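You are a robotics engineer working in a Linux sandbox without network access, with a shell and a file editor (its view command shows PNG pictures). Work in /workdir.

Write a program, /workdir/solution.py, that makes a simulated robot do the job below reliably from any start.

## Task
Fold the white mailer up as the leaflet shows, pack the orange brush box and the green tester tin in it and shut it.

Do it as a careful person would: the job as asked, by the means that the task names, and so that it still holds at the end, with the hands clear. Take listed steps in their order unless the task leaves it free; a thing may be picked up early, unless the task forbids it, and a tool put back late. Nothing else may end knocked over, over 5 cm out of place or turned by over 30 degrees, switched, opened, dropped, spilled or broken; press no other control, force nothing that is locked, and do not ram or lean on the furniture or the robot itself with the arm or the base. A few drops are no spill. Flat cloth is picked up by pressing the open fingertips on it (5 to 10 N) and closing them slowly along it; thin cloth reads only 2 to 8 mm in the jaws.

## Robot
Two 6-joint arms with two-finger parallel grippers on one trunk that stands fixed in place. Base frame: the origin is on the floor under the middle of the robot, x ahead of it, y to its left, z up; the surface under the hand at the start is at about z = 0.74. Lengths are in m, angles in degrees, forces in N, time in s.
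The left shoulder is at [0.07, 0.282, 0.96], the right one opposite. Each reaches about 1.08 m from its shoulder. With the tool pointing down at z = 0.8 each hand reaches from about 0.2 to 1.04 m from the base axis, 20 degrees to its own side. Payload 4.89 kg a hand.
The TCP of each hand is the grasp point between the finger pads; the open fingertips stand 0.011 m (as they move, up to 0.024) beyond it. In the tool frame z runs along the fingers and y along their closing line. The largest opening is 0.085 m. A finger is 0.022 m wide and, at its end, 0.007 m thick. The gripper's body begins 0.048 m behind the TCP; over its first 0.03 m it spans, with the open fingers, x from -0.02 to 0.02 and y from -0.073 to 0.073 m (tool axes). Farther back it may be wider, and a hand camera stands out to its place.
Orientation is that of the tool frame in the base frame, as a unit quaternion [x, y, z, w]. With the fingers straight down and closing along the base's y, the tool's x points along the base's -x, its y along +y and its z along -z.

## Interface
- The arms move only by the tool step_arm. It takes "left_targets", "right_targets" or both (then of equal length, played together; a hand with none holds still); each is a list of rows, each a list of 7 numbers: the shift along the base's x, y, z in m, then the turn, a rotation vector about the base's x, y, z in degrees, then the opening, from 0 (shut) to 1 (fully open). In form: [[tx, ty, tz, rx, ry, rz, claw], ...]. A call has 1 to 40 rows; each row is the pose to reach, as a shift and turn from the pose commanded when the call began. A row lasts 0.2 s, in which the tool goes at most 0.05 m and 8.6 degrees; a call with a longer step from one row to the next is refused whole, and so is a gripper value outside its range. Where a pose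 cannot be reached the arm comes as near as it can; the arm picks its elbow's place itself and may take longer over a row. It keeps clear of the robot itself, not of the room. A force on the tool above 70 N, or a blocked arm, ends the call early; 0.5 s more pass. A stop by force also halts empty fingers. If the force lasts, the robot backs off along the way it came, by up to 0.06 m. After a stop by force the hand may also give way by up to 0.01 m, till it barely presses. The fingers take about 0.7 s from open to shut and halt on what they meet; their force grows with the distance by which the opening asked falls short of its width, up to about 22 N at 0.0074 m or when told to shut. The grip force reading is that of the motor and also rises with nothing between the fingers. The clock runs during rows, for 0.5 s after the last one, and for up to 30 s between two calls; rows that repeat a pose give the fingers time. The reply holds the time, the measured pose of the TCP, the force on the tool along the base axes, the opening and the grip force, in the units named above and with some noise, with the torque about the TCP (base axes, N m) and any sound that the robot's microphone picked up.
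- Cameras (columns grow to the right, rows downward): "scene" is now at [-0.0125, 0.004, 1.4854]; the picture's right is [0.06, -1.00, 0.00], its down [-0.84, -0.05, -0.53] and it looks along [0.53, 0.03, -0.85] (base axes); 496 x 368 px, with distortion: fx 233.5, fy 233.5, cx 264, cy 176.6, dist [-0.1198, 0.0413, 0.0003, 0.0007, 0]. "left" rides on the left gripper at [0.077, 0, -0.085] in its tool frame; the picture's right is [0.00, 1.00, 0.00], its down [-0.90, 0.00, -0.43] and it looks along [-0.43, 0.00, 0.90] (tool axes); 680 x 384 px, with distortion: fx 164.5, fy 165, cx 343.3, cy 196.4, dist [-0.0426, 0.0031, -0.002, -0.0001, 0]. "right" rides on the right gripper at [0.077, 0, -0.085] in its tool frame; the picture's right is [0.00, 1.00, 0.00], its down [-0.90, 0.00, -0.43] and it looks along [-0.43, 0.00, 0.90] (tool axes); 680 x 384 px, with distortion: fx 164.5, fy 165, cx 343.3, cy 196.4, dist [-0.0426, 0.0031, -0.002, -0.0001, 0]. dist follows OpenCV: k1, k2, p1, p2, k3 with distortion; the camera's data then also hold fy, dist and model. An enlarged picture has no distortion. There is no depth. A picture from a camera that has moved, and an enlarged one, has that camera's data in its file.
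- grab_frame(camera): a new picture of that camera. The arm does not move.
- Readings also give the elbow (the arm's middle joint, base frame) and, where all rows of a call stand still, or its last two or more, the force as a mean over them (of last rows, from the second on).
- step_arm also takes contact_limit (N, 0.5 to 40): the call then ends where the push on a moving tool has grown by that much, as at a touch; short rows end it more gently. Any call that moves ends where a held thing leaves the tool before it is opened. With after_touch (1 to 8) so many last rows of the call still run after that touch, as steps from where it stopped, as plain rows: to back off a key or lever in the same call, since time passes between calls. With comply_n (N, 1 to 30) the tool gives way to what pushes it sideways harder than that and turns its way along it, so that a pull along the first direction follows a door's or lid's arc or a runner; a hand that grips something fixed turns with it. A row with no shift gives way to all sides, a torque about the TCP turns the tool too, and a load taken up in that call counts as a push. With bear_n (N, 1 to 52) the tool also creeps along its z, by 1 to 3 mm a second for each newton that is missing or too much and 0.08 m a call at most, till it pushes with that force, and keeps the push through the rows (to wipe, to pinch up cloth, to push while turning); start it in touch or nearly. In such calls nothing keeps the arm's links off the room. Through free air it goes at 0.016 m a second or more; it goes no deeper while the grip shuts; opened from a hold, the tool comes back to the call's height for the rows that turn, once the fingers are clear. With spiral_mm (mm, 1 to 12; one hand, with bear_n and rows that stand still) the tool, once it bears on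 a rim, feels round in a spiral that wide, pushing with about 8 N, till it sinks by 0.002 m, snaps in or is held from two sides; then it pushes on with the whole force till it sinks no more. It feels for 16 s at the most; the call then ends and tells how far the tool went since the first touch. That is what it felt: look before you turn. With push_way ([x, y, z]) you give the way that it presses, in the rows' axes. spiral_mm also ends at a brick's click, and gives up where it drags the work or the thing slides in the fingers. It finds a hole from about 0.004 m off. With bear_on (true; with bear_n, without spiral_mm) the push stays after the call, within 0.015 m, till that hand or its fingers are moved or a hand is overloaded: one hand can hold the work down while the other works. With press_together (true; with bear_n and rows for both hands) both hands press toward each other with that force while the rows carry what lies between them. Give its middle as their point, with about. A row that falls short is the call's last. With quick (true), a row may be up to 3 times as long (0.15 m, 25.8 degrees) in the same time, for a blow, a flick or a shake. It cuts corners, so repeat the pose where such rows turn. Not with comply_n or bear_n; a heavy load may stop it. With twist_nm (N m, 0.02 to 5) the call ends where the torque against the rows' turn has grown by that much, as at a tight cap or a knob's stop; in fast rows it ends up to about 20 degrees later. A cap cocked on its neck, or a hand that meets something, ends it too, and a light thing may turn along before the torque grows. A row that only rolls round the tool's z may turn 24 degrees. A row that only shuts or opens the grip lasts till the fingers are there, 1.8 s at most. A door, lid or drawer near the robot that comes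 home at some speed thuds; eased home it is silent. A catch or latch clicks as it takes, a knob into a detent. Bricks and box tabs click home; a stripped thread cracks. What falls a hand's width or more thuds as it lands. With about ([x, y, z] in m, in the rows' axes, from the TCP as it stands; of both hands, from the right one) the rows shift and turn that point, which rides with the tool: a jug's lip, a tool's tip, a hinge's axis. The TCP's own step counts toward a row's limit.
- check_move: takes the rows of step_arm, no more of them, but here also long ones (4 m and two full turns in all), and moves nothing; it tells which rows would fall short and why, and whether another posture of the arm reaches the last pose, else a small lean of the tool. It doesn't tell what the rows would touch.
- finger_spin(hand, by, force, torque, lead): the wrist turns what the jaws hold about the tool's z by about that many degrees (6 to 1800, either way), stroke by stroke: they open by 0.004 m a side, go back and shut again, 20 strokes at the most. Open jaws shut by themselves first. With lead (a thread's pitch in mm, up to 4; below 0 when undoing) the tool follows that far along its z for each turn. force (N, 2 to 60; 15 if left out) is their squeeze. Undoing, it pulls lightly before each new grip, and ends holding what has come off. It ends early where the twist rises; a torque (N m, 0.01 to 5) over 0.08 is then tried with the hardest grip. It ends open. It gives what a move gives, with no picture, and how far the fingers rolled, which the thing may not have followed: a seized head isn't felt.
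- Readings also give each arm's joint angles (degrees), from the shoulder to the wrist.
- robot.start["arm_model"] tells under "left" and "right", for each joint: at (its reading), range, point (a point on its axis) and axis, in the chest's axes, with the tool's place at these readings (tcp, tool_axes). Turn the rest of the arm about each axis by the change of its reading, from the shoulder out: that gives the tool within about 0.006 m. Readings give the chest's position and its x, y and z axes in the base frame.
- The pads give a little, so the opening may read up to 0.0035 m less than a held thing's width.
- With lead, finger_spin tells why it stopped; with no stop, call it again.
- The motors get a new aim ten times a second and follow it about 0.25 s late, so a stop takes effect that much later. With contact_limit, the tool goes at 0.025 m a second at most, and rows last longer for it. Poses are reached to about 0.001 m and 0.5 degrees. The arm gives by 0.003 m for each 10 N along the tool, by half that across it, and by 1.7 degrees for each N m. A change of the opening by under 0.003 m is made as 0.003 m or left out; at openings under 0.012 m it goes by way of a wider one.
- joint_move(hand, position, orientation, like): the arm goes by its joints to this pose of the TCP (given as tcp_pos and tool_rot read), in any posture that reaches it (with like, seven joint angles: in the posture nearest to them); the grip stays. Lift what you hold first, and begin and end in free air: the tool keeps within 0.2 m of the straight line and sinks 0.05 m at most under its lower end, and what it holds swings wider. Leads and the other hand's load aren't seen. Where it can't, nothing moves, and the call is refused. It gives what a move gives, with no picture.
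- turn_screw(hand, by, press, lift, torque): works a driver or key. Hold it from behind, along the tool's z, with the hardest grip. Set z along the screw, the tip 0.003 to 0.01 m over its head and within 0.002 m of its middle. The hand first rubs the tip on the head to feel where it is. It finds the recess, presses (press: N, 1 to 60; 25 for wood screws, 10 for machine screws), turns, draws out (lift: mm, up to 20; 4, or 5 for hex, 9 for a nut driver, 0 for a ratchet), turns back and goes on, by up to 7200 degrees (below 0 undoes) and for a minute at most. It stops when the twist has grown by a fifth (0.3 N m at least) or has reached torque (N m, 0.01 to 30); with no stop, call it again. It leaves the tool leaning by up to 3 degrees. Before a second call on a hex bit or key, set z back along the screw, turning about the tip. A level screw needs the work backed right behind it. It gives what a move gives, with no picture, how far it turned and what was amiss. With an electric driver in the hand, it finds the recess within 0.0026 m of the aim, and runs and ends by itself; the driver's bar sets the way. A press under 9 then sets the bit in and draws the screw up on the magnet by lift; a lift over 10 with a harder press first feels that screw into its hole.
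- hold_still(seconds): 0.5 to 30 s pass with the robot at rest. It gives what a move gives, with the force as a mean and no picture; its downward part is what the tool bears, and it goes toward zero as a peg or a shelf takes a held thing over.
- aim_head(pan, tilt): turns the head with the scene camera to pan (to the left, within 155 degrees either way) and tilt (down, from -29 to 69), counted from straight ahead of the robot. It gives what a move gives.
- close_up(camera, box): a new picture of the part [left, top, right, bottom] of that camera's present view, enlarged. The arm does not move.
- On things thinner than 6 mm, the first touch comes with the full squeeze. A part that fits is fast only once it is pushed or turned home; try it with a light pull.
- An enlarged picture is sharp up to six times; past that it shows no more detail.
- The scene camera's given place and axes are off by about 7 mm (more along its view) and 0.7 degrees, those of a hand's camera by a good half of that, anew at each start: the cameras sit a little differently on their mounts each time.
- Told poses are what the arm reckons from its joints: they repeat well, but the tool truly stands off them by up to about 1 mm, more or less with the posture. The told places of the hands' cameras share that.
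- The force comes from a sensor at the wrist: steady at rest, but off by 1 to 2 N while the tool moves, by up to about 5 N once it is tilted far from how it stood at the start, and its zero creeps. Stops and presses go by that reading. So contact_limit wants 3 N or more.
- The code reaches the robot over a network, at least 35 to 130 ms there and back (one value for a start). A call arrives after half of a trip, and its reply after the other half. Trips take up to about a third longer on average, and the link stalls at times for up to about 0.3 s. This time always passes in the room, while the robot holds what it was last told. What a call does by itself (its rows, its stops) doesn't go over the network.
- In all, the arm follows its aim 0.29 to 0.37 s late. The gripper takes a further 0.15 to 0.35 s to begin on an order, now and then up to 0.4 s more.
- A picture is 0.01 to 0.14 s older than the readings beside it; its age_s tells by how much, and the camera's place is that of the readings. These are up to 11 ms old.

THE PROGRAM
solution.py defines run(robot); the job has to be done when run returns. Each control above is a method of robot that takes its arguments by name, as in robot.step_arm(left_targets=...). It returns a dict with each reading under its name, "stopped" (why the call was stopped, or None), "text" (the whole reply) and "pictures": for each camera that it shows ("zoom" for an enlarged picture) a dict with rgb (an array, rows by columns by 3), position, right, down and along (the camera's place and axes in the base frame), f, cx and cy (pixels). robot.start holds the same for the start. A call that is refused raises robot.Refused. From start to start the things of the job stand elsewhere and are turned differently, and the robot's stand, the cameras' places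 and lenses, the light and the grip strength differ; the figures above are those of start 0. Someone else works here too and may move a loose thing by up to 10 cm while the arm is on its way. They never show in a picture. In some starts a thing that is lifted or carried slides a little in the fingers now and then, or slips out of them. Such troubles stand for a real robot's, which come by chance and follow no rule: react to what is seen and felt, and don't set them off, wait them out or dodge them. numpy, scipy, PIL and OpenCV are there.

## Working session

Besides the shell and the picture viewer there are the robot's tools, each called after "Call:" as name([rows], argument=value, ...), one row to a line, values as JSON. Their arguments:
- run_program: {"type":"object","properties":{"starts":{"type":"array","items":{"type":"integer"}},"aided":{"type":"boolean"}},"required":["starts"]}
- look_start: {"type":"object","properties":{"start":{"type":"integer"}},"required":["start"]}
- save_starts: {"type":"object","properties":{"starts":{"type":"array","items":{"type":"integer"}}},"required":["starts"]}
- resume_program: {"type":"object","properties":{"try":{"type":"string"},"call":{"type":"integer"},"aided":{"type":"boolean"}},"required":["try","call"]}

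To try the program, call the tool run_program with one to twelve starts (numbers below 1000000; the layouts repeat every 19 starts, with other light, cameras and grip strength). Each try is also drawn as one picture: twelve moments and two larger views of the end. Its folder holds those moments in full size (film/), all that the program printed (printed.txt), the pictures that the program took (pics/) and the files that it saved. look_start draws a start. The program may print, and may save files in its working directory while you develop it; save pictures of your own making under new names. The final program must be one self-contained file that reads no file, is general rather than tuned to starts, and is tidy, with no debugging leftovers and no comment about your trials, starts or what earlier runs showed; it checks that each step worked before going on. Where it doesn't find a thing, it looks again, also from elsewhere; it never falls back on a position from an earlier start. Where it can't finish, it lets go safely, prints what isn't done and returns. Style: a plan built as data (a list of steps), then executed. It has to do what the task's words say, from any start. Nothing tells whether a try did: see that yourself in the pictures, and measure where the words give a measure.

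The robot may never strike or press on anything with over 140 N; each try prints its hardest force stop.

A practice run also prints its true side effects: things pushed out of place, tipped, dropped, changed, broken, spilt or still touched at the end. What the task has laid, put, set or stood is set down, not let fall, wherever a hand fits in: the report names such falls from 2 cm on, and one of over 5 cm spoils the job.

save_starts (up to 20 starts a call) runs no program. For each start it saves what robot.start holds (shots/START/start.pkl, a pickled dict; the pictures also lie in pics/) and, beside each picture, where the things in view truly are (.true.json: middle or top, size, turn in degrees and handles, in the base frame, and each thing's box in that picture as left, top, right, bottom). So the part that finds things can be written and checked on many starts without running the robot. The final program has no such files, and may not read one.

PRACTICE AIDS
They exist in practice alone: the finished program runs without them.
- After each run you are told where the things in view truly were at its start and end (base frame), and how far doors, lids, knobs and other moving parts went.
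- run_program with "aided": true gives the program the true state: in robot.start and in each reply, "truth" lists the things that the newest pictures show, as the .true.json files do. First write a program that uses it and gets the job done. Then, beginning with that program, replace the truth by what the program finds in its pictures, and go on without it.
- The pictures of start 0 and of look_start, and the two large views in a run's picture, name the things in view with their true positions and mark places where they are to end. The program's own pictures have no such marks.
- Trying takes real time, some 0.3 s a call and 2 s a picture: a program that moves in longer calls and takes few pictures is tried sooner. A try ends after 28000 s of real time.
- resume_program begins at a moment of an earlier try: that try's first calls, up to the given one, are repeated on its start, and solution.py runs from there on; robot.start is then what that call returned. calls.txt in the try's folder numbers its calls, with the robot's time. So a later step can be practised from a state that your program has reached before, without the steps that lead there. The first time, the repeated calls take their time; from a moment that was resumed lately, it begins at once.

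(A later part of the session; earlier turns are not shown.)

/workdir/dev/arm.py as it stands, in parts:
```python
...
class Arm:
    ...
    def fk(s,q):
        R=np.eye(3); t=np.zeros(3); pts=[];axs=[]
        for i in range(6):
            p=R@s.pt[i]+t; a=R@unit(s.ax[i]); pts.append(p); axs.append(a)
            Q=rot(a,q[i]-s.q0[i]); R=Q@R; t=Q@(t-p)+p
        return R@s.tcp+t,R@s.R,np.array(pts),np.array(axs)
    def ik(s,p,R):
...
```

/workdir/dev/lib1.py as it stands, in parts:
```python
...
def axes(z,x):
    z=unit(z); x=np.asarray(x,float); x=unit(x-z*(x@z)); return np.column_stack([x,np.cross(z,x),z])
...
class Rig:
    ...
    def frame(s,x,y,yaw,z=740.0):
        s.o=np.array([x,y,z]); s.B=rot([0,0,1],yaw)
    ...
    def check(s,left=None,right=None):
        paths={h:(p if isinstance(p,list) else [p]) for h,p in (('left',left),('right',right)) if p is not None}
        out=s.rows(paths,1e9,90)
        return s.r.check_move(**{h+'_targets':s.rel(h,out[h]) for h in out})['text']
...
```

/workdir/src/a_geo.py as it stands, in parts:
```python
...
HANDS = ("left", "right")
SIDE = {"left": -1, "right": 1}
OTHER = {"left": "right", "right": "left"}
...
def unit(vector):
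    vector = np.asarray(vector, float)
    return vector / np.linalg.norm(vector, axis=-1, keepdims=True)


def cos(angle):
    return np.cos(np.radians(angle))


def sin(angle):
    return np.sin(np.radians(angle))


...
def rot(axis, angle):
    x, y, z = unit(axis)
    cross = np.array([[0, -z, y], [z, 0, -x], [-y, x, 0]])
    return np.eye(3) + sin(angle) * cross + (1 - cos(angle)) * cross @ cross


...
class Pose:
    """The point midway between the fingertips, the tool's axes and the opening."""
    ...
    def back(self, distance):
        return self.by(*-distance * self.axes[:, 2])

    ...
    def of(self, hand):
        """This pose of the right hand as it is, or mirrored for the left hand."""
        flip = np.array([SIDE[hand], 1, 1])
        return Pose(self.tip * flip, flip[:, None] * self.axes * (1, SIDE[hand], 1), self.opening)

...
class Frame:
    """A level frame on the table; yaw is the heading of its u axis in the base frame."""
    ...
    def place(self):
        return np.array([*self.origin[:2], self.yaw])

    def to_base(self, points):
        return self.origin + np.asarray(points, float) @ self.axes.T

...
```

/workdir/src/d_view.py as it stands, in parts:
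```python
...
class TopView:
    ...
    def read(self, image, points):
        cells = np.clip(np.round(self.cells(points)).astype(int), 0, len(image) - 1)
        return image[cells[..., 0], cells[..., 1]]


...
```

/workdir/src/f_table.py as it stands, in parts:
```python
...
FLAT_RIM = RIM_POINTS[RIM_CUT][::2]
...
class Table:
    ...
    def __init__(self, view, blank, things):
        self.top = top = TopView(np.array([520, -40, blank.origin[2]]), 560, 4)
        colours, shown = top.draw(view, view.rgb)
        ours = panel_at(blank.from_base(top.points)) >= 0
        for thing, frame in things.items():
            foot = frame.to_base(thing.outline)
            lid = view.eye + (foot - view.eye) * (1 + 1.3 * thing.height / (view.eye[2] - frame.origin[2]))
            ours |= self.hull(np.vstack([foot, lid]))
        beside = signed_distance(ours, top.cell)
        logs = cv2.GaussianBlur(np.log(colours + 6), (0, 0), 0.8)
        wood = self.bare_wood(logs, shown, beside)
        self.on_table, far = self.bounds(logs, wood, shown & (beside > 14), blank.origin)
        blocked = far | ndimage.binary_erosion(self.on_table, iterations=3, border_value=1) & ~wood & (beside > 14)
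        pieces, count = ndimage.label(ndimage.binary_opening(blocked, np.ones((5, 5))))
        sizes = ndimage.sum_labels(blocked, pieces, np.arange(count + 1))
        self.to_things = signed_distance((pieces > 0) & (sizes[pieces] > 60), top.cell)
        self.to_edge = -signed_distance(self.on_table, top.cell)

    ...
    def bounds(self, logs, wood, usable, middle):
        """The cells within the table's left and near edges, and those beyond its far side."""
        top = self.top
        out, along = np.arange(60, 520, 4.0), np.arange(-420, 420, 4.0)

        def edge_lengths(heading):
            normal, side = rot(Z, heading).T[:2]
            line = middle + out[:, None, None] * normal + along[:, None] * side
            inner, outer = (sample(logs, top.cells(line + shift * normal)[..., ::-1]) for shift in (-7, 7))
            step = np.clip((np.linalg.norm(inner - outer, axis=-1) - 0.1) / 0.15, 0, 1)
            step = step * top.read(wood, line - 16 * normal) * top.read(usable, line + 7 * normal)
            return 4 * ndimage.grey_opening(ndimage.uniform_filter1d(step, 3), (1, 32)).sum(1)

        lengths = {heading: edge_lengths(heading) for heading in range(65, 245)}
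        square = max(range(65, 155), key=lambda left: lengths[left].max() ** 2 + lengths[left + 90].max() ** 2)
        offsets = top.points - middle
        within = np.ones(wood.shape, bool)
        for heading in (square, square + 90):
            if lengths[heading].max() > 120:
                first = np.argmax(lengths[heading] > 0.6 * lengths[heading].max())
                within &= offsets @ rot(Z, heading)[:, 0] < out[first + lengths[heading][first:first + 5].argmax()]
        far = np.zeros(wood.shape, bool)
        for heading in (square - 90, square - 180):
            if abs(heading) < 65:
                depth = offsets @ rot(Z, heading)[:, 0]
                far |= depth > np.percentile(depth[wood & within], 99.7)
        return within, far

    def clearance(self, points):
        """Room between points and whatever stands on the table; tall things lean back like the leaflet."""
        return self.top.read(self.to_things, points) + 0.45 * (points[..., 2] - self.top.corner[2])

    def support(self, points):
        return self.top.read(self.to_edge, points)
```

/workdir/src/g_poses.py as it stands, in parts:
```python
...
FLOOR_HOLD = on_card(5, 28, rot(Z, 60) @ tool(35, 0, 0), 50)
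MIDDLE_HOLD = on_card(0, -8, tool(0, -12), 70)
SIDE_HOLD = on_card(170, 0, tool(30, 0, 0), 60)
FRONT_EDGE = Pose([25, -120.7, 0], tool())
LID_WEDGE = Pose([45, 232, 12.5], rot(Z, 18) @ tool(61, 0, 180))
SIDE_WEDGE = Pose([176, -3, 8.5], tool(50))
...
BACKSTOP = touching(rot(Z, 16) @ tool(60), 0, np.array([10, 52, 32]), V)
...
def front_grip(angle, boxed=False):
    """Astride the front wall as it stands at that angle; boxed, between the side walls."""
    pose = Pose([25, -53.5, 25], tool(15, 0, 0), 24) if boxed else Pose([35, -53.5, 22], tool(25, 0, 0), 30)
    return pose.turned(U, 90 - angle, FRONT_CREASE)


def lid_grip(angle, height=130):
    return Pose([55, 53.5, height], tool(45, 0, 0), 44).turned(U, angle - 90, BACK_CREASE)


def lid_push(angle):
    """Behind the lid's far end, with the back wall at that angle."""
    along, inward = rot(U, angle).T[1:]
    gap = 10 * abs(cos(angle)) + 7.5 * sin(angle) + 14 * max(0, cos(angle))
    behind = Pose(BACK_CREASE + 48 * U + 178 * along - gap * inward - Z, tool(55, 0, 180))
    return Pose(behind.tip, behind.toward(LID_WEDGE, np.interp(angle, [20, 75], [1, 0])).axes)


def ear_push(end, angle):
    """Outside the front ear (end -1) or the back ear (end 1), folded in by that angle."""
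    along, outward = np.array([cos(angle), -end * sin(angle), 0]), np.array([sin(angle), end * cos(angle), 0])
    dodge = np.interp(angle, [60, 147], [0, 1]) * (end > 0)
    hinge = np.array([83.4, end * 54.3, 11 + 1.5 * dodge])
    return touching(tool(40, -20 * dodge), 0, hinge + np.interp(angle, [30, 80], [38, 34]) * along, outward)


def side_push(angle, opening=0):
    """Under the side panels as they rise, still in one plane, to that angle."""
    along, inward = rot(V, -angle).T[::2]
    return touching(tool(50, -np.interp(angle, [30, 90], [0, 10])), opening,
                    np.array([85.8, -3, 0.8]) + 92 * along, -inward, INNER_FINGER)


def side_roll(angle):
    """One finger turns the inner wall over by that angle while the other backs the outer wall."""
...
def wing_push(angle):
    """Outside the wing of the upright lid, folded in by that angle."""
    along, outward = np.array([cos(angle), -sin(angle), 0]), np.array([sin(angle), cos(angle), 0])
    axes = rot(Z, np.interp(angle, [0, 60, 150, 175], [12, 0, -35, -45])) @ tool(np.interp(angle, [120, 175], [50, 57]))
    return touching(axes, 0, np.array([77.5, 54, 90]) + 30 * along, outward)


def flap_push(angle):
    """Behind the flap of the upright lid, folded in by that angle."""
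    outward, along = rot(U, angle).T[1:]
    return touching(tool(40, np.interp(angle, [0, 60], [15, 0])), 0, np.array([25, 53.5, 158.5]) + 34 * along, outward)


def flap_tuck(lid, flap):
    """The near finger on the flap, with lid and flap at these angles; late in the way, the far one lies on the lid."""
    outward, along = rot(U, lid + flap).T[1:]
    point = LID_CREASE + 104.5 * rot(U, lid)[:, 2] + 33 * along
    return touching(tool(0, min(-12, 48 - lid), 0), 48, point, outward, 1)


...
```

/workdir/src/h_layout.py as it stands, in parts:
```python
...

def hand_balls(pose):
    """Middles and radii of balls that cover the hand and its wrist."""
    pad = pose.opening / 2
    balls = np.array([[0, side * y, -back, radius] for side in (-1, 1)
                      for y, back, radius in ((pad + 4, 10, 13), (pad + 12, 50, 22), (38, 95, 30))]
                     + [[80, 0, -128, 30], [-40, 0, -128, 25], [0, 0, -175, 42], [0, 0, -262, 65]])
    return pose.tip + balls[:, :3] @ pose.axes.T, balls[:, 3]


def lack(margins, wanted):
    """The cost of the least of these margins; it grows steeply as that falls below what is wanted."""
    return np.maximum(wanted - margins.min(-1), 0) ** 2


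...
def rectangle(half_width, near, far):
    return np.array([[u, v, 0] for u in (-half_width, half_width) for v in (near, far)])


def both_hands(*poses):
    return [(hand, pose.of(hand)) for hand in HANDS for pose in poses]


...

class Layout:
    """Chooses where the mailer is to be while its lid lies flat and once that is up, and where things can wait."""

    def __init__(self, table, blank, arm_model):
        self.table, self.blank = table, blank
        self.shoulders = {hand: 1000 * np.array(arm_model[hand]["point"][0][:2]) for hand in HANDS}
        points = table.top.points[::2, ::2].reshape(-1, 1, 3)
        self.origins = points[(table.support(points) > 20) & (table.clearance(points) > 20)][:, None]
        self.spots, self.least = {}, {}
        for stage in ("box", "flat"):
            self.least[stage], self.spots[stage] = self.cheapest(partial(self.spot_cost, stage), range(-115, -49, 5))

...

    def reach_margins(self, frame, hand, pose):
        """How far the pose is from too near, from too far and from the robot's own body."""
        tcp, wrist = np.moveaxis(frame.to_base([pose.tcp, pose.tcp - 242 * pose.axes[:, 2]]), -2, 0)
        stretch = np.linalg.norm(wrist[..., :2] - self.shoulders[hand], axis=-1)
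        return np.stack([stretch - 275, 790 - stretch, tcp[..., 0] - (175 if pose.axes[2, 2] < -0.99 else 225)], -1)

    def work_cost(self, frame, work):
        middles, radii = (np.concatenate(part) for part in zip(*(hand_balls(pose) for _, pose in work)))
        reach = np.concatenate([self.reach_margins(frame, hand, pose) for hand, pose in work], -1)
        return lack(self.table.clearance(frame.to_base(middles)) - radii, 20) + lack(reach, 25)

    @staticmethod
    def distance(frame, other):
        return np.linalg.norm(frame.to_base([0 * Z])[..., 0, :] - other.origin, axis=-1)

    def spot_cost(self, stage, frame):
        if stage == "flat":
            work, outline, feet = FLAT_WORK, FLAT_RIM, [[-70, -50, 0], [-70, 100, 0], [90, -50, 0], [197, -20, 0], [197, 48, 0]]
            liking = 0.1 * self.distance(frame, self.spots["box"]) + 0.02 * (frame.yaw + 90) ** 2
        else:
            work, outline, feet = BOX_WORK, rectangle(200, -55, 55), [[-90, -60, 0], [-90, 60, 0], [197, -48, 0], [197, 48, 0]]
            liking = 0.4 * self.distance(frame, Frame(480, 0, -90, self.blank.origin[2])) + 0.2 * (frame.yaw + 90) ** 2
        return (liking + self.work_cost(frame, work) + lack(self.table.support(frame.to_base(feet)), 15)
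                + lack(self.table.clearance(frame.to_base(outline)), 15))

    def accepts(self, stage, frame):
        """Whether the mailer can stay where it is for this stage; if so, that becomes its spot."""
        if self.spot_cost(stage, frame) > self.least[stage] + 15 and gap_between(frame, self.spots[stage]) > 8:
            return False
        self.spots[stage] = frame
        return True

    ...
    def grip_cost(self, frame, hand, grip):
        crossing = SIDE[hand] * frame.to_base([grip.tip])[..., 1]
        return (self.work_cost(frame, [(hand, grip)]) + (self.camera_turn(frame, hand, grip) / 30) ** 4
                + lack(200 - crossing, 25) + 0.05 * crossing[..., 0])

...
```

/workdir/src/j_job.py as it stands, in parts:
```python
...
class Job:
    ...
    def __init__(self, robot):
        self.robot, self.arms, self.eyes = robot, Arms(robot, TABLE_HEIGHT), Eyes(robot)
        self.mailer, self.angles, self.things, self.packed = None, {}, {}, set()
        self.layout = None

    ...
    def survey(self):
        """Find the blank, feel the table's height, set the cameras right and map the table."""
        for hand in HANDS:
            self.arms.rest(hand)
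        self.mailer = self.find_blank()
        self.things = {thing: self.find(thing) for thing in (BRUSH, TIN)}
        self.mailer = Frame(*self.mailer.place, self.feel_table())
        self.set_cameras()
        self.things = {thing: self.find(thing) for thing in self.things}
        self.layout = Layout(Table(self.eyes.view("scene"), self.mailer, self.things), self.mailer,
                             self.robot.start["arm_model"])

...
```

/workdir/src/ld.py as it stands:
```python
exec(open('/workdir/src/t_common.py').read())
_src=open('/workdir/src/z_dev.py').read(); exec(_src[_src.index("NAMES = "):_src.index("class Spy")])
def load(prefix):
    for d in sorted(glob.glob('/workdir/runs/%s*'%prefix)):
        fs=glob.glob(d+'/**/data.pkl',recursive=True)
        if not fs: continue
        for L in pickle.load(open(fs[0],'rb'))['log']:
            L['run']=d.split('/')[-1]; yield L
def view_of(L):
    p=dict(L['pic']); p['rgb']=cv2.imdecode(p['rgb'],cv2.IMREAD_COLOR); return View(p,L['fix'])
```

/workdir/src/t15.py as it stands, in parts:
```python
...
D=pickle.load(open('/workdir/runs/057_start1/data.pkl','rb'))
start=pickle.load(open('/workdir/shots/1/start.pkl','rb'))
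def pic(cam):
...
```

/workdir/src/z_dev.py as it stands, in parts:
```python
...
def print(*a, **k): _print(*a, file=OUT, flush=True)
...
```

```bash
cd /workdir/src; cat > t19.py <<'E'
exec(open('t_common.py').read())
import re
old={}; exec(open('/workdir/dev/arm.py').read().split("if __name__")[0],old)
R=pickle.load(open('/workdir/runs/059_start0/check.pkl','rb')); np.set_printoptions(precision=0,suppress=True)
def joints(h,tcp,axes):
    base=np.array([60,-420*SIDE[h],960.]); z=axes[:,2]; p5=tcp-242*z; d=(p5-base)[:2]
    pan=np.arctan2(d[1],d[0])-SIDE[h]*np.arcsin(127/np.linalg.norm(d)); out=np.array([np.cos(pan),np.sin(pan),0]); n=np.cross(Z,out)
    a=unit(np.cross(z,n)); p4=p5-100*a; p3=p4-SIDE[h]*127*n
    return p5,p4,p3,(p3-base)@out,p3[2]-960
rows=[]
for name,h,y,yaw,high,P,t in R:
    m=re.search(r'row (\d+): ([^;]*)',t)
    if not m: continue
    k=int(m.group(1))-1; tcp,ax=P[k]; J=joints(h,tcp,ax)
    rows.append((m.group(2)[:42],name,h[0],y,yaw,high,560-10*(k-1),tcp,*J))
import itertools
for why,g in itertools.groupby(sorted(rows,key=lambda r:r[:2]),key=lambda r:r[0]):
    g=list(g); print(why,len(g))
    for name,q in itertools.groupby(g,key=lambda r:r[1]):
        q=list(q); q.sort(key=lambda r:-r[6])
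        for r in q[:2]: print('  ',len(q),*r[1:7],'tcp',r[7],'p5',r[8],'p3',r[10],'r %.0f h %.0f'%r[11:])
A=old['Arm']('left'); name,h,y,yaw,high,P,t=R[0]; A.ik(*P[5]); print(A.fk(A.q)[2][3:],joints('left',*P[5]))
E
python3 t19.py
```

```text
joint 3 at its end (1 is at the shoulder) 4
   4 floor l -130 -120 0 570 tcp [ 599. -140.  992.] p5 [ 738. -140. 1191.] p3 [ 730.   13. 1242.] r 784 h 282
   4 floor l -130 -120 1 570 tcp [ 599. -140.  992.] p5 [ 738. -140. 1191.] p3 [ 730.   13. 1242.] r 784 h 282
the arm would meet the other arm 4
   2 brush l -130 -60 0 270 tcp [ 236. -150.  859.] p5 [ 164. -191. 1086.] p3 [ 246.  -52. 1092.] r 507 h 132
   2 brush r 130 -120 0 270 tcp [236. 150. 859.] p5 [ 164.  191. 1086.] p3 [ 246.   52. 1092.] r 507 h 132
   2 edge l -130 -60 1 240 tcp [ 123. -169.  999.] p5 [ 123. -169. 1241.] p3 [ 212.  -34. 1241.] r 478 h 281
   2 edge r 130 -120 1 240 tcp [123. 169. 999.] p5 [ 123.  169. 1241.] p3 [ 212.   34. 1241.] r 478 h 281
the arm would meet the robot's body 100
   2 brush l 130 -120 0 260 tcp [226. 150. 859.] p5 [ 154.  191. 1086.] p3 [ 155.  349. 1052.] r 119 h 92
   2 brush r -130 -60 0 260 tcp [ 226. -150.  859.] p5 [ 154. -191. 1086.] p3 [ 155. -349. 1052.] r 119 h 92
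   10 earb l 130 -60 0 450 tcp [432. 206. 770.] p5 [299. 309. 944.] p3 [210. 430. 886.] r 150 h -74
   10 earb r -130 -120 0 450 tcp [ 432. -206.  770.] p5 [ 299. -309.  944.] p3 [ 210. -430.  886.] r 150 h -74
   10 earf l 130 -60 0 560 tcp [407. 230. 780.] p5 [329. 364. 965.] p3 [200. 460. 945.] r 146 h -15
   10 earf r -130 -120 0 560 tcp [ 407. -230.  780.] p5 [ 329. -364.  965.] p3 [ 200. -460.  945.] r 146 h -15
   10 edge l 130 -60 0 320 tcp [203.  91. 764.] p5 [ 203.   91. 1006.] p3 [ 224.  252. 1006.] r 235 h 46
   10 edge l 130 -120 0 320 tcp [228. 212. 764.] p5 [ 228.  212. 1006.] p3 [ 185.  368. 1006.] r 135 h 46
   10 fgrip l 130 -60 0 460 tcp [303. 207. 893.] p5 [ 236.  286. 1112.] p3 [ 146.  417. 1081.] r 86 h 121
   10 fgrip r -130 -120 0 460 tcp [ 303. -207.  893.] p5 [ 236. -286. 1112.] p3 [ 146. -417. 1081.] r 86 h 121
   10 fgrip0 r -130 -120 0 390 tcp [ 318. -140.  783.] p5 [ 250. -219. 1002.] p3 [ 205. -370.  964.] r 153 h 4
   10 fgrip0 l 130 -60 0 380 tcp [308. 140. 783.] p5 [ 240.  219. 1002.] p3 [197. 370. 964.] r 146 h 4
   4 lidg l 130 -60 0 320 tcp [309. 295. 963.] p5 [ 236.  451. 1133.] p3 [  81.  450. 1178.] r 37 h 218
   4 lidg l 130 -60 1 320 tcp [309. 295. 991.] p5 [ 236.  451. 1161.] p3 [  81.  450. 1206.] r 37 h 246
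   8 push60 l 130 -60 0 520 tcp [437. 266. 831.] p5 [332. 420. 986.] p3 [185. 486. 972.] r 142 h 12
   8 push60 r -130 -120 0 520 tcp [ 437. -266.  831.] p5 [ 332. -420.  986.] p3 [ 185. -486.  972.] r 142 h 12
   6 roll150 l 130 -60 0 240 tcp [198. 189. 782.] p5 [ 161.  168. 1020.] p3 [ 167.  330. 1015.] r 140 h 55
   6 roll150 l 130 -120 0 240 tcp [270. 196. 782.] p5 [ 234.  217. 1020.] p3 [ 187.  371. 1003.] r 136 h 43
   12 side l 130 -60 0 530 tcp [406. 339. 796.] p5 [313. 500. 952.] p3 [156. 520. 983.] r 138 h 23
   12 side r -130 -120 0 530 tcp [ 406. -339.  796.] p5 [ 313. -500.  952.] p3 [ 156. -520.  983.] r 138 h 23
   8 wing0 l 130 -60 0 370 tcp [347. 333. 876.] p5 [ 290.  510. 1031.] p3 [ 139.  522. 1087.] r 129 h 127
   8 wing0 r -130 -120 0 370 tcp [ 347. -333.  876.] p5 [ 290. -510. 1031.] p3 [ 139. -522. 1087.] r 129 h 127
   10 wing172 l 130 -60 0 430 tcp [421. 198. 843.] p5 [227. 255. 976.] p3 [199. 390. 893.] r 143 h -67
   10 wing172 r -130 -120 0 430 tcp [ 421. -198.  843.] p5 [ 227. -255.  976.] p3 [ 199. -390.  893.] r 143 h -67
[[388. 520. 986.]
 [428. 400. 986.]
 [517. 352. 887.]] (array([517., 429., 952.]), array([427., 401., 985.]), array([389., 522., 985.]), np.float64(344.8054038469585), np.float64(24.944425916538194))
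```

```bash
cd /workdir/src; cat t7.py; python3 - <<'E'
s=open('f_table.py').read()
s=s.replace('''        self.on_table, far = self.bounds(logs, wood, shown & (beside > 14), blank.origin)
        blocked = far | ndimage.binary_erosion(self.on_table, iterations=3, border_value=1) & ~wood & (beside > 14)
''','''        self.on_table, self.walls = self.bounds(logs, wood, shown & (beside > 14), blank.origin)
        blocked = ndimage.binary_erosion(self.on_table, iterations=3, border_value=1) & ~wood & (beside > 14)
''')
s=s.replace('''"""The cells within the table's left and near edges, and those beyond its far side."""''','''"""The cells within the table's left and near edges, and the planes beyond which a wall may stand."""''')
s=s.replace('''        far = np.zeros(wood.shape, bool)
        for heading in (square - 90, square - 180):
            if abs(heading) < 65:
                depth = offsets @ rot(Z, heading)[:, 0]
                far |= depth > np.percentile(depth[wood & within], 99.7)
        return within, far
''','''        normals = [rot(Z, heading)[:, 0] for heading in (square - 90, square - 180) if abs(heading) < 65]
        return within, [(normal, np.percentile(top.points[wood & within] @ normal, 99.7)) for normal in normals]
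''')
s=s.replace('''        return self.top.read(self.to_things, points) + 0.45 * (points[..., 2] - self.top.corner[2])
''','''        things = self.top.read(self.to_things, points) + 0.45 * (points[..., 2] - self.top.corner[2])
        return np.min([things, *(depth - points @ normal for normal, depth in self.walls)], 0)
''')
open('f_table.py','w').write(s)
E
python3 - <<'E'
exec(open('/workdir/src/t19.py').read().split('import itertools')[0])
for r in sorted(rows,key=lambda r:r[1:3]):
    if 'body' in r[0] and r[11]>160:
        name,h,y,yaw,high=r[1:6]; q=[x for x in R if (x[0],x[1][0],x[2],x[3],x[4])==(name,h,y,yaw,high)][0]; tcp,ax=q[5][(560-r[6])//10+1]
        m,rad=hand_balls(Pose(tcp+24*ax[:,2],ax,0)); k=np.argmin(m[:,0]-rad); print(*r[1:7],tcp,'front',m[k]-[rad[k],0,0],'r %.0f'%r[11])
E
```

```text
from t_common import *
import sys,os
from multiprocessing import Pool
sel=eval(sys.argv[1])
def one(a):
    s,S,T=a
    f='cache_%d.pkl'%s
    v=View(S['pictures']['scene'])
    if os.path.exists(f): F,th,M=pickle.load(open(f,'rb')); th=dict(zip((TIN,BRUSH),th))
    else:
        F0=Frame(470,-40,-90,740); w=whiteness(v,F0.origin); F=find_mailer(v,w,F0,{},340,180)
        th={t:find_thing(v,t,np.array([520,-40,740.]),480) for t in (TIN,BRUSH)}; M=Table(v,F,th); pickle.dump((F,list(th.values()),M),open(f,'wb'))
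    t0=time.time(); L=Layout(M,F,S['arm_model']); t1=time.time(); acc=L.accepts('flat',F); st={h:round(L.grip_cost(F,h,FRONT_EDGE.of(h))+L.grip_cost(F,OTHER[h],FLOOR_HOLD.of(OTHER[h]))+SIDE[h]*(F.axes@FRONT_EDGE.tip)[1]) for h in HANDS}
    im=cv2.resize(M.top.draw(v,v.rgb)[0].astype(np.uint8),None,fx=1.5,fy=1.5)
    def poly(P,col):
        cv2.polylines(im,[np.round((M.top.cells(P)[:,::-1]+.17)*1.5*16).astype(np.int32)],True,col,1,cv2.LINE_AA,4)
    sh=L.swept(F,'flat'); room=M.room(sh)
    for mask,col in ((M.to_things<0,(255,0,0)),(M.to_edge>0,(0,255,255)),(room<0,(255,255,0))):
        cv2.drawContours(im,cv2.findContours(cv2.resize(mask.astype(np.uint8),None,fx=1.5,fy=1.5),cv2.RETR_LIST,cv2.CHAIN_APPROX_NONE)[0],-1,col,1)
    O=np.array([[-83,-107,0],[83,-107,0],[130,-90,0],[130,-54,0],[196,-50,0],[196,50,0],[130,54,0],[122,190,0],[70,259,0],[-70,259,0],[-122,190,0],[-130,54,0],[-196,50,0],[-196,-50,0],[-130,-54,0],[-130,-90,0]])
    poly(L.spots['flat'].to_base(O),(0,0,255)); poly(L.spots['box'].to_base(rectangle(86,-54,54)[[0,1,3,2]]),(255,0,255))
    o='%2d blank %s A %s %.0f C %s %.0f n%d'%(s,F.place.round(),L.spots['flat'].place,L.least['flat'],L.spots['box'].place,L.least['box'],len(L.carry_path(F,'flat')))
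    for t,fr in th.items():
        if M.top.read(room,fr.to_base(t.outline)).min()<8:
            ot=TIN if t is BRUSH else BRUSH; oo=th[ot].to_base(ot.outline); rm=M.room(sh+[np.vstack([oo+d for d in ([25,0,0],[-25,0,0],[0,25,0],[0,-25,0])])]); c,h,sp=min((lambda c,g:(lambda k,sp:(c+k,h,sp))(*L.parking(t,fr,h,g,rm)))(*L.best_grip(t,fr,h,oo)) for h in HANDS); th[t]=sp; o+=' (%.0f)'%c; P=sp.to_base(t.outline); poly(P[cv2.convexHull(P[:,:2].astype(np.float32),returnPoints=False)[:,0]],(0,160,0)); o+=' %s:%s %.0f'%(t.name[:3],h[0],np.linalg.norm(sp.origin-fr.origin))
    im=np.ascontiguousarray(im[::-1,::-1][75:360,30:380]); cv2.putText(im,str(s),(3,14),0,.5,(255,255,0),1)
    return im,o+' %s %s'%(acc,st),(s,L.spots['flat'].place,L.spots['box'].place)
with Pool(4) as p: R=p.map(one,[a for a in shots() if a[0] in sel],1)
for r in R: print(r[1])
pickle.dump([r[2] for r in R],open('spots.pkl','wb'))
tile([r[0] for r in R],5)
earb l -130 -60 0 300 [282. -54. 770.] front [ 87.  47. 941.] r 286
earb r 130 -120 0 300 [282.  54. 770.] front [ 87. -47. 941.] r 286
earf l -130 -60 0 370 [217. -30. 780.] front [ 76. 102. 962.] r 223
earf r 130 -120 0 370 [217.  30. 780.] front [  76. -102.  962.] r 223
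edge l 0 -90 0 290 [169.  25. 764.] front [ 59.  25. 868.] r 290
edge l 130 -60 0 320 [203.  91. 764.] front [104.  51. 868.] r 235
edge l -130 -120 0 290 [198. -48. 764.] front [ 99.  -8. 868.] r 371
edge l -130 -60 0 320 [ 203. -169.  764.] front [ 104. -209.  868.] r 492
edge r 0 -90 0 290 [169. -25. 764.] front [ 59. -25. 868.] r 290
edge r 130 -60 0 290 [198.  48. 764.] front [ 99.   8. 868.] r 371
edge r -130 -120 0 320 [203. -91. 764.] front [104. -51. 868.] r 235
edge r 130 -120 0 320 [203. 169. 764.] front [104. 209. 868.] r 492
fgrip0 l 0 -90 0 270 [213.  45. 783.] front [129. 146. 998.] r 182
fgrip0 l -130 -120 0 240 [213. -62. 783.] front [160. -15. 844.] r 311
fgrip0 l -130 -60 0 290 [ 218. -120.  783.] front [ 86. -42. 998.] r 361
fgrip0 r 0 -90 0 270 [213. -45. 783.] front [ 129. -146.  998.] r 182
fgrip0 r 130 -60 0 240 [213.  62. 783.] front [160.  15. 844.] r 311
fgrip0 r 130 -120 0 290 [218. 120. 783.] front [ 86.  42. 998.] r 361
push60 l -130 -60 0 290 [207.   6. 831.] front [ 39. 157. 983.] r 167
push60 r 130 -120 0 290 [207.  -6. 831.] front [  39. -157.  983.] r 167
roll150 l -130 -60 0 240 [198. -71. 782.] front [  84. -119.  871.] r 406
roll150 r 130 -120 0 240 [198.  71. 782.] front [ 84. 119. 871.] r 406
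```

```bash
cd /workdir/src; python3 - <<'E'
s=open('h_layout.py').read()
a=s.index('    def reach_margins('); b=s.index('    @staticmethod\n    def distance')
s=s[:a]+'''    def wrist_joints(self, frame, hand, pose):
        """The forearm's end and the wrist's middle joint, and how far that end is out from and above the shoulder."""
        fingers = frame.axes @ pose.axes[:, 2]
        wrist = frame.to_base([pose.tcp]) - 242 * fingers
        x, y, _ = np.moveaxis(wrist - self.shoulders[hand], -1, 0)
        pan = np.arctan2(y, x) - SIDE[hand] * np.arcsin(127 / np.maximum(np.hypot(x, y), 127))
        outward = np.stack([np.cos(pan), np.sin(pan), 0 * pan], -1)
        across = np.cross(Z, outward)
        middle = wrist - 100 * unit(np.cross(fingers, across))
        end = middle - SIDE[hand] * 127 * across
        reach = end - self.shoulders[hand]
        return end, middle, (reach * outward).sum(-1), reach[..., 2]

    def work_cost(self, frame, work):
        """Grows as these poses come near things, the wall, the robot's body and the ends of its reach."""
        room, reach = [], []
        for hand, pose in work:
            middles, radii = hand_balls(pose)
            end, middle, out, up = self.wrist_joints(frame, hand, pose)
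            middles, radii = np.concatenate([frame.to_base(middles), end, middle], -2), np.append(radii, [65, 60])
            room.append(self.table.clearance(middles) - radii)
            reach += [out - 150, 810 - np.hypot(out, up), middles[..., 0] - radii - BODY_FRONT]
        return lack(np.concatenate(room, -1), 20) + lack(np.concatenate(reach, -1), 25)

'''+s[b:]
s=s.replace('''        self.shoulders = {hand: 1000 * np.array(arm_model[hand]["point"][0][:2]) for hand in HANDS}
''','''        self.shoulders = {hand: 1000 * np.add(start["chest position"], start["arm_model"][hand]["point"][0]) for hand in HANDS}
''').replace('def __init__(self, table, blank, arm_model)','def __init__(self, table, blank, start)')
s=s.replace('''def hand_balls(pose):''','''BODY_FRONT = 105


def hand_balls(pose):''')
open('h_layout.py','w').write(s)
s=open('j_job.py').read()
s=s.replace(''', self.mailer,
                             self.robot.start["arm_model"])''',', self.mailer, self.robot.start)')
open('j_job.py','w').write(s)
import pickle; print([k for k in pickle.load(open('/workdir/shots/1/start.pkl','rb'))])
E
grep -n 'come(\|approach(\|withdraw(' j_job.py | cut -c1-170
```

```text
['stopped', 'text', 'time', 'left_tcp_pos', 'left_tool_rot', 'left_force', 'left_moment', 'left_opening', 'left_grasp_force', 'left_joint angles', 'left_elbow', 'right_tcp_pos', 'right_tool_rot', 'right_force', 'right_moment', 'right_opening', 'right_grasp_force', 'right_joint angles', 'right_elbow', 'chest position', 'chest axes', 'head pan, tilt', 'pictures', 'arm_model']
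46:        self.arms.come(hand, touch.by(z=35))
82:                self.arms.come(hand, Pose(TRAVEL_HEIGHT * Z, tool(), FULL_OPENING))
117:        self.arms.come(hand, pose.of(hand))
159:        arms.come(hand, grip.by(z=40))
245:        self.approach("right", BEHIND_BRUSH.by(v=-60, z=90))
258:    def withdraw(self, hand, u=0, v=0, z=0):
263:    def approach(self, hand, *path):
265:        self.arms.come(hand, *(pose.of(hand) for pose in path))
273:        self.approach(hand, pose.by(z=25))
285:        self.approach(hand, pose.by(u=100, v=-40, z=110), pose.by(v=-8, z=70), pose.by(z=45))
291:        self.withdraw(hand, u=100, v=-10, z=30)
295:        self.approach(hand, pose.back(110))
340:        arms.come(hand, FRONT_EDGE.by(v=-3, z=12).of(hand))
357:        self.withdraw(hand, v=-10, z=30)
358:        self.withdraw(OTHER[hand], z=25)
369:        self.arms.come("left", LID_WEDGE.by(u=95, v=25, z=50).of("left"))
378:        self.withdraw("right", v=-15, z=75)
383:        self.arms.come("left", lid_push(start).by(u=130).of("left"), lid_push(start).of("left"))
385:        self.withdraw("right", z=25)
393:        self.withdraw("left", u=130)
397:        self.arms.come(hand, ear_push(-1, -25).by(u=35, z=10).of(hand))
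404:        self.withdraw(hand, u=30, z=30)
415:            arms.come(hand, side_roll(90).by(u=50, z=40).of(hand))
429:        self.withdraw(hand, u=100, v=-35, z=30)
436:        self.arms.come(hand, SIDE_WEDGE.by(u=49, z=32).of(hand))
447:        self.arms.come("right", flap_push(-25).by(u=60, z=45), flap_push(-25))
451:        self.withdraw("right", u=130, z=20)
457:        self.arms.come(hand, wing_push(-25).by(u=70, z=30).of(hand), wing_push(-25).of(hand))
461:        self.withdraw(hand, u=100, z=40)
467:        self.approach("left", BACKSTOP.by(u=120, v=35, z=40))
472:        self.arms.come("right", start.by(z=40), start)
479:        self.withdraw("right", z=40)
481:        self.withdraw("left", u=120, v=10, z=60)
485:        self.approach("right", LID_PRESS.by(z=25))
488:        self.withdraw("right", z=40)
```

```bash
cd /workdir/src; python3 - <<'E'
s=open('g_poses.py').read()
s=s.replace('''def lid_grip(angle''','''def front_way(grip):
    """From beside the mailer, where the hand hides little of it, to just above that grip."""
    return [grip.by(u=80, v=-25, z=110), grip.by(v=-8, z=70), grip.by(z=45)]


def lid_grip(angle''')
open('g_poses.py','w').write(s)

s=open('h_layout.py').read()
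a=s.index('def both_hands('); b=s.index('class Layout')
s=s[:a]+'''class Work:
    """The outermost poses of a step, for the hand that acts and for the one that helps."""

    def __init__(self, acting, helping):
        self.acting, self.helping = acting, helping

    def by(self, hand):
        return ([(hand, pose.of(hand)) for pose in self.acting]
                + [(OTHER[hand], pose.of(OTHER[hand])) for pose in self.helping])


FRONT_HOLD, LID_HOLD = [front_grip(85), front_way(front_grip(85))[0]], [lid_grip(85).back(110)]
LIFT_WORK = Work([LID_WEDGE, LID_WEDGE.by(u=95, v=25), lid_push(100), lid_push(37).by(u=130)], [*FRONT_HOLD, MIDDLE_HOLD])
BACK_WORK = Work([lid_push(38), lid_push(38).by(u=130), lid_push(150), lid_push(65).by(u=130)], [SIDE_HOLD])
FLAP_WORK = Work([flap_push(-25).by(u=60), flap_push(30).by(u=130)], LID_HOLD)
TUCK_WORK = Work([flap_tuck(62, 108)], [BACKSTOP.by(u=120, v=35)])
SIDE_WORK = Work([SIDE_WEDGE.by(u=49), side_push(60), side_roll(150), ear_push(-1, -25).by(u=35), ear_push(1, 150),
                  wing_push(-25).by(u=70), wing_push(172)], FRONT_HOLD + LID_HOLD)


'''+s[b:]
a=s.index('    def spot_cost('); b=s.index('    def accepts(')
s=s[:a]+'''    def hand_for(self, frame, work):
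        return min(HANDS, key=lambda hand: self.work_cost(frame, work.by(hand)))

    def spot_cost(self, stage, frame):
        if stage == "flat":
            either_hand, outline, feet = [LIFT_WORK], FLAT_RIM, rectangle(75, -50, 100)
            cost = 0.1 * self.distance(frame, self.spots["box"]) + 0.02 * (frame.yaw + 90) ** 2
        else:
            either_hand, outline, feet = [BACK_WORK, FLAP_WORK, TUCK_WORK], rectangle(200, -55, 55), rectangle(90, -60, 60)
            cost = (0.4 * self.distance(frame, Frame(480, 0, -90, self.blank.origin[2])) + 0.2 * (frame.yaw + 90) ** 2
                    + self.work_cost(frame, SIDE_WORK.by("left") + SIDE_WORK.by("right")))
        return (cost + sum(np.minimum(*(self.work_cost(frame, work.by(hand)) for hand in HANDS)) for work in either_hand)
                + lack(self.table.support(frame.to_base(feet)), 15) + lack(self.table.clearance(frame.to_base(outline)), 15))

'''+s[b:]
open('h_layout.py','w').write(s)
E
grep -n 'feet' h_layout.py | head -3; sed -n '/def lift_lid/,/def fold_ears/p' j_job.py | head -3
```

```text
105:            either_hand, outline, feet = [LIFT_WORK], FLAT_RIM, rectangle(75, -50, 100)
108:            either_hand, outline, feet = [BACK_WORK, FLAP_WORK, TUCK_WORK], rectangle(200, -55, 55), rectangle(90, -60, 60)
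112:                + lack(self.table.support(frame.to_base(feet)), 15) + lack(self.table.clearance(frame.to_base(outline)), 15))
    def lift_lid(self):
        """Tip the mailer by its front wall, get the other hand under the lid and swing that up."""
        grip = self.grip_front("right")
```

```bash
cd /workdir/src; python3 - <<'E'
s=open('h_layout.py').read()
s=s.replace('''    """The outermost poses of a step, for the hand that acts and for the one that helps."""

    def __init__(self, acting, helping):
        self.acting, self.helping = acting, helping
''','''    """The outermost poses of a step, for the hand that acts and for the one that helps, and the card that bears on the table."""

    def __init__(self, acting, helping, bearing=rectangle(75, -50, 55)):
        self.acting, self.helping, self.bearing = acting, helping, bearing
''')
s=s.replace('''[*FRONT_HOLD, MIDDLE_HOLD])''','''[*FRONT_HOLD, MIDDLE_HOLD],
                 np.array([[-197, -20, 0], [-197, 48, 0], [-90, -50, 0], [70, -50, 0], [70, 100, 0]]))''')
s=s.replace('''lid_push(65).by(u=130)], [SIDE_HOLD])''','''lid_push(65).by(u=130)], [SIDE_HOLD],
                 np.array([[-180, -40, 0], [-180, 40, 0]]))''')
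s=s.replace('''                  wing_push(-25).by(u=70), wing_push(172)], FRONT_HOLD + LID_HOLD)''','''                  wing_push(-25).by(u=70), wing_push(172)], FRONT_HOLD + LID_HOLD)
FRONT_WORK = Work([FRONT_EDGE], [FLOOR_HOLD], np.array([FRONT_EDGE.tip]))''')
a=s.index('    def hand_for('); b=s.index('    def accepts(')
s=s[:a]+'''    def work_cost(self, frame, work, hand):
        bearing = frame.to_base(work.bearing * (SIDE[hand], 1, 1))
        return self.pose_cost(frame, work.by(hand)) + lack(self.table.support(bearing), 15)

    def hand_for(self, frame, work):
        return min(HANDS, key=lambda hand: self.work_cost(frame, work, hand))

    def spot_cost(self, stage, frame):
        if stage == "flat":
            either_hand, outline = [LIFT_WORK], FLAT_RIM
            cost = 0.1 * self.distance(frame, self.spots["box"]) + 0.02 * (frame.yaw + 90) ** 2
        else:
            either_hand, outline = [BACK_WORK, FLAP_WORK, TUCK_WORK], rectangle(200, -55, 55)
            bearing = [[-90, -60, 0], [-90, 60, 0], [197, -48, 0], [197, 48, 0]]
            cost = (0.4 * self.distance(frame, Frame(480, 0, -90, self.blank.origin[2])) + 0.2 * (frame.yaw + 90) ** 2
                    + self.pose_cost(frame, SIDE_WORK.by("left") + SIDE_WORK.by("right"))
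                    + lack(self.table.support(frame.to_base(bearing)), 15))
        return (cost + sum(np.minimum(*(self.work_cost(frame, work, hand) for hand in HANDS)) for work in either_hand)
                + lack(self.table.clearance(frame.to_base(outline)), 15))

'''+s[b:]
s=s.replace('    def work_cost(self, frame, work):\n        """Grows','    def pose_cost(self, frame, poses):\n        """Grows').replace('for hand, pose in work:','for hand, pose in poses:').replace('self.work_cost(frame, [(hand, grip)])','self.pose_cost(frame, [(hand, grip)])')
open('h_layout.py','w').write(s)
E
rm cache_*.pkl; sed -i "s/w=whiteness(/w=card_cues(/; s/Layout(M,F,S\['arm_model'\])/Layout(M,F,S)/" t7.py
python3 - <<'E'
s=open('/workdir/src/t7.py').read()
a=s.index("; st={h:round"); b=s.index("\n",a)
s=s[:a]+"; st=' '.join(n+':'+'/'.join('%.0f'%L.work_cost(f,w,h) for h in HANDS) for n,w,f in (('fr',FRONT_WORK,F),('lift',LIFT_WORK,L.spots['flat']),('back',BACK_WORK,L.spots['box']),('flap',FLAP_WORK,L.spots['box']),('tuck',TUCK_WORK,L.spots['box']),('side',SIDE_WORK,L.spots['box'])))+' %.0fs'%(t1-t0)"+s[b:]
s=s.replace("Pool(4)","Pool(2)").replace("'%2d blank %s A","'%2d A").replace("(s,F.place.round(),","(s,").replace("' %s %s'%(acc,st)","' '+st")
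open('/workdir/src/t7.py','w').write(s)
E
timeout 570 python3 t7.py 'range(19)' | sed 's/\. */ /g; s/\[ */[/g'
```

```text
 0 A [440 0 -80 ] 5 C [472 0 -90 ] 3 n2 (15) gre:l 38 (47) ora:r 50 fr:0/0 lift:0/7352 back:0/68 flap:0/0 tuck:1608/0 side:0/0 3s
 1 A [423 63  30 8  -86 22] 3 C [480 0 -95 ] 5 n1 (23) ora:r 6 fr:0/0 lift:0/5748 back:0/231 flap:0/0 tuck:452/0 side:0/0 3s
 2 A [400 48 -85 ] 9 C [480 8 -85 ] 20 n3 (71) ora:r 93 fr:0/0 lift:0/13295 back:10/6920 flap:0/0 tuck:146/0 side:0/2 3s
 3 A [376 -8 -80 ] 10 C [456 -24 -95 ] 39 n2 (29) gre:l 51 (74) ora:r 65 fr:1445/95 lift:0/3810 back:3059/0 flap:0/0 tuck:1209/0 side:0/20 2s
 4 A [472 8 -85 ] 1 C [480 8 -90 ] 3 n2 (47) ora:r 66 fr:0/9 lift:0/333 back:0/3127 flap:0/0 tuck:223/0 side:0/0 2s
 5 A [408 8 -90 ] 6 C [472 8 -95 ] 10 n4 (2) gre:l 30 fr:0/0 lift:2668/0 back:1730/0 flap:0/0 tuck:1649/0 side:0/0 3s
 6 A [392 40 -90 ] 8 C [464 16 -90 ] 9 n1 (16) gre:l 39 (1) ora:r 16 fr:1657/1222 lift:0/12902 back:0/5176 flap:0/0 tuck:493/0 side:0/0 2s
 7 A [384 -32 -95 ] 5 C [432 -40 -85 ] 44 n2 (28) gre:l 49 (13) ora:r 36 fr:141/0 lift:13087/0 back:916/10 flap:0/0 tuck:30/0 side:0/3 3s
 8 A [480 0 -90 ] 0 C [480 0 -90 ] 0 n3 (88) gre:l 112 fr:0/0 lift:0/2928 back:0/733 flap:0/0 tuck:1/0 side:0/0 3s
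 9 A [464 0 -80 ] 4 C [480 0 -90 ] 0 n8 (56) gre:l 73 fr:0/0 lift:0/5348 back:0/0 flap:0/0 tuck:0/0 side:0/0 3s
10 A [440 8 -85 ] 5 C [488 8 -90 ] 5 n3 (29) gre:l 49 fr:0/0 lift:0/2270 back:0/407 flap:0/0 tuck:371/0 side:0/0 3s
11 A [464 0 -80 ] 4 C [480 0 -90 ] 0 n2 (41) gre:l 66 fr:0/0 lift:0/896 back:0/4429 flap:0/0 tuck:239/0 side:0/0 2s
12 A [432 0 -85 ] 4 C [464 0 -90 ] 6 n3 (43) gre:l 71 (2) ora:r 24 fr:0/0 lift:0/8032 back:0/52 flap:0/0 tuck:914/0 side:0/0 3s
13 A [432 8 -85 ] 5 C [480 0 -95 ] 5 n3 (-3) gre:l 23 fr:0/0 lift:0/4675 back:0/749 flap:0/0 tuck:170/0 side:0/0 2s
14 A [560 32 -95 ] 1 C [568 32 -90 ] 38 n5 (104) gre:l 120 fr:15/0 lift:15795/0 back:2941/0 flap:0/0 tuck:0/0 side:0/0 2s
15 A [344 176 -85 ] 13 C [472 160 -90 ] 67 n3 (577) gre:l 406 fr:2033/784 lift:0/38291 back:3/14915 flap:0/0 tuck:1481/0 side:0/0 2s
16 A [384 56 -90 ] 10 C [480 56 -85 ] 27 n4 (437) gre:r 453 fr:0/143 lift:0/10269 back:0/9148 flap:0/0 tuck:7/0 side:0/0 2s
17 A [480 0 -90 ] 0 C [480 0 -90 ] 0 n4 (73) gre:l 87 fr:0/0 lift:0/1831 back:0/0 flap:0/0 tuck:0/0 side:0/0 2s
18 A [352 0 -75 ] 23 C [480 128 -85 ] 56 n4 (524) gre:r 531 fr:139/2146 lift:0/12614 back:0/18217 flap:0/0 tuck:765/0 side:0/0 3s
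```

```bash
cd /workdir/src; cat > t20.py <<'E'
# history of true places of the things
import sys
exec(open('ld.py').read())
last={}
for L in load(sys.argv[1]):
    for t in L['truth'] or []:
        if t['name'] in ('orange brush box','green tester tin')+(('white mailer',) if len(sys.argv)>2 else ()):
            p=np.array([*np.array(t['centre'])*1000,t['yaw']]); k=(L['run'],t['name'])
            if k in last and np.abs(p-last[k][1]).max()>3.5: print(L['run'][4:],t['name'][:5],last[k][0],'->',L['n'],L['who'][1],last[k][1].round(),p.round())
            last[k]=(L['n'],p)
E
python3 t20.py 058 | sed 's/\. */ /g; s/\[ */[/g'; python3 - <<'E'
from PIL import Image
im=Image.open('/workdir/pics/m.png'); w,h=350,285; M=Image.new('RGB',(w*3,h*2))
for k,s in enumerate((18,15,16,14,7,3)): M.paste(im.crop((w*(s%5),h*(s//5),w*(s%5)+w,h*(s//5)+h)),(w*(k%3),h*(k//3)))
M.save('/workdir/pics/m2.png')
E
```

```text
start10 green 39 -> 51 look [585 169 748 -2 ] [617 215 748 -2 ]
start10 orang 220 -> 243 look [461 -319 748 108 ] [462 -310 748 108 ]
start10 orang 247 -> 253 look [462 -310 748 108 ] [437 -210 775 84 ]
start10 orang 253 -> 256 put_in [437 -210 775 84 ] [467 0 805 84 ]
start10 orang 256 -> 264 look [467 0 805 84 ] [468 1 750 84 ]
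start12 orang 39 -> 51 pick_up [520 -254 748 -14 ] [536 -272 748 16 ]
start12 green 51 -> 63 look [631 260 750 -58 ] [705 288 748 -58 ]
start14 green 39 -> 51 look [581 211 750 63 ] [671 321 748 63 ]
start15 orang 39 -> 51 pick_up [507 -184 748 86 ] [503 -184 748 27 ]
start15 green 51 -> 63 look [336 300 748 174 ] [721 305 748 175 ]
start15 orang 258 -> 260 pick_up [503 -184 748 27 ] [481 -143 748 27 ]
start15 orang 260 -> 266 look [481 -143 748 27 ] [476 -95 775 94 ]
start15 orang 266 -> 269 put_in [476 -95 775 94 ] [466 118 804 95 ]
start15 orang 269 -> 277 look [466 118 804 95 ] [466 117 750 95 ]
start16 green 39 -> 51 look [561 61 748 -142 ] [449 -383 748 -142 ]
start16 orang 244 -> 246 pick_up [584 -397 748 39 ] [626 -427 748 36 ]
start16 orang 246 -> 252 look [626 -427 748 36 ] [650 -443 748 36 ]
start16 orang 276 -> 282 look [650 -443 748 36 ] [464 -204 776 96 ]
start16 orang 285 -> 291 look [464 -204 776 96 ] [464 -204 748 96 ]
start17 green 41 -> 53 look [708 138 748 84 ] [794 144 748 84 ]
start17 orang 238 -> 244 look [449 -348 748 -113 ] [463 -214 775 -90 ]
start17 orang 244 -> 247 put_in [463 -214 775 -90 ] [473 -2 805 -90 ]
start17 orang 247 -> 255 look [473 -2 805 -90 ] [473 -2 750 -90 ]
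start18 green 39 -> 51 look [483 176 748 -132 ] [497 199 748 -132 ]
start3 orang 39 -> 51 pick_up [407 -245 748 -48 ] [408 -319 748 -3 ]
start3 green 51 -> 63 look [557 202 750 153 ] [598 240 748 153 ]
start3 orang 391 -> 397 look [408 -319 748 -3 ] [444 -246 776 90 ]
start3 orang 397 -> 400 put_in [444 -246 776 90 ] [452 -33 805 90 ]
start3 orang 400 -> 408 look [452 -33 805 90 ] [453 -30 780 92 ]
start4 orang 72 -> 84 look [573 -195 750 175 ] [592 -265 748 -155 ]
start5 orang 39 -> 51 pick_up [573 -201 748 -8 ] [575 -215 748 -8 ]
start5 green 51 -> 63 look [535 271 750 158 ] [552 288 748 158 ]
start5 orang 258 -> 264 look [575 -215 748 -8 ] [407 -219 770 86 ]
start5 orang 264 -> 267 put_in [407 -219 770 86 ] [430 -7 801 85 ]
start5 orang 267 -> 275 look [430 -7 801 85 ] [431 -5 750 86 ]
start8 green 72 -> 84 look [591 227 750 -11 ] [720 250 748 -10 ]
start8 orang 268 -> 274 look [637 -291 748 -149 ] [457 -211 775 -91 ]
start8 orang 274 -> 277 put_in [457 -211 775 -91 ] [469 2 805 -91 ]
start8 orang 277 -> 285 look [469 2 805 -91 ] [469 3 750 -91 ]
start9 green 39 -> 51 look [658 156 748 120 ] [737 208 748 120 ]
```

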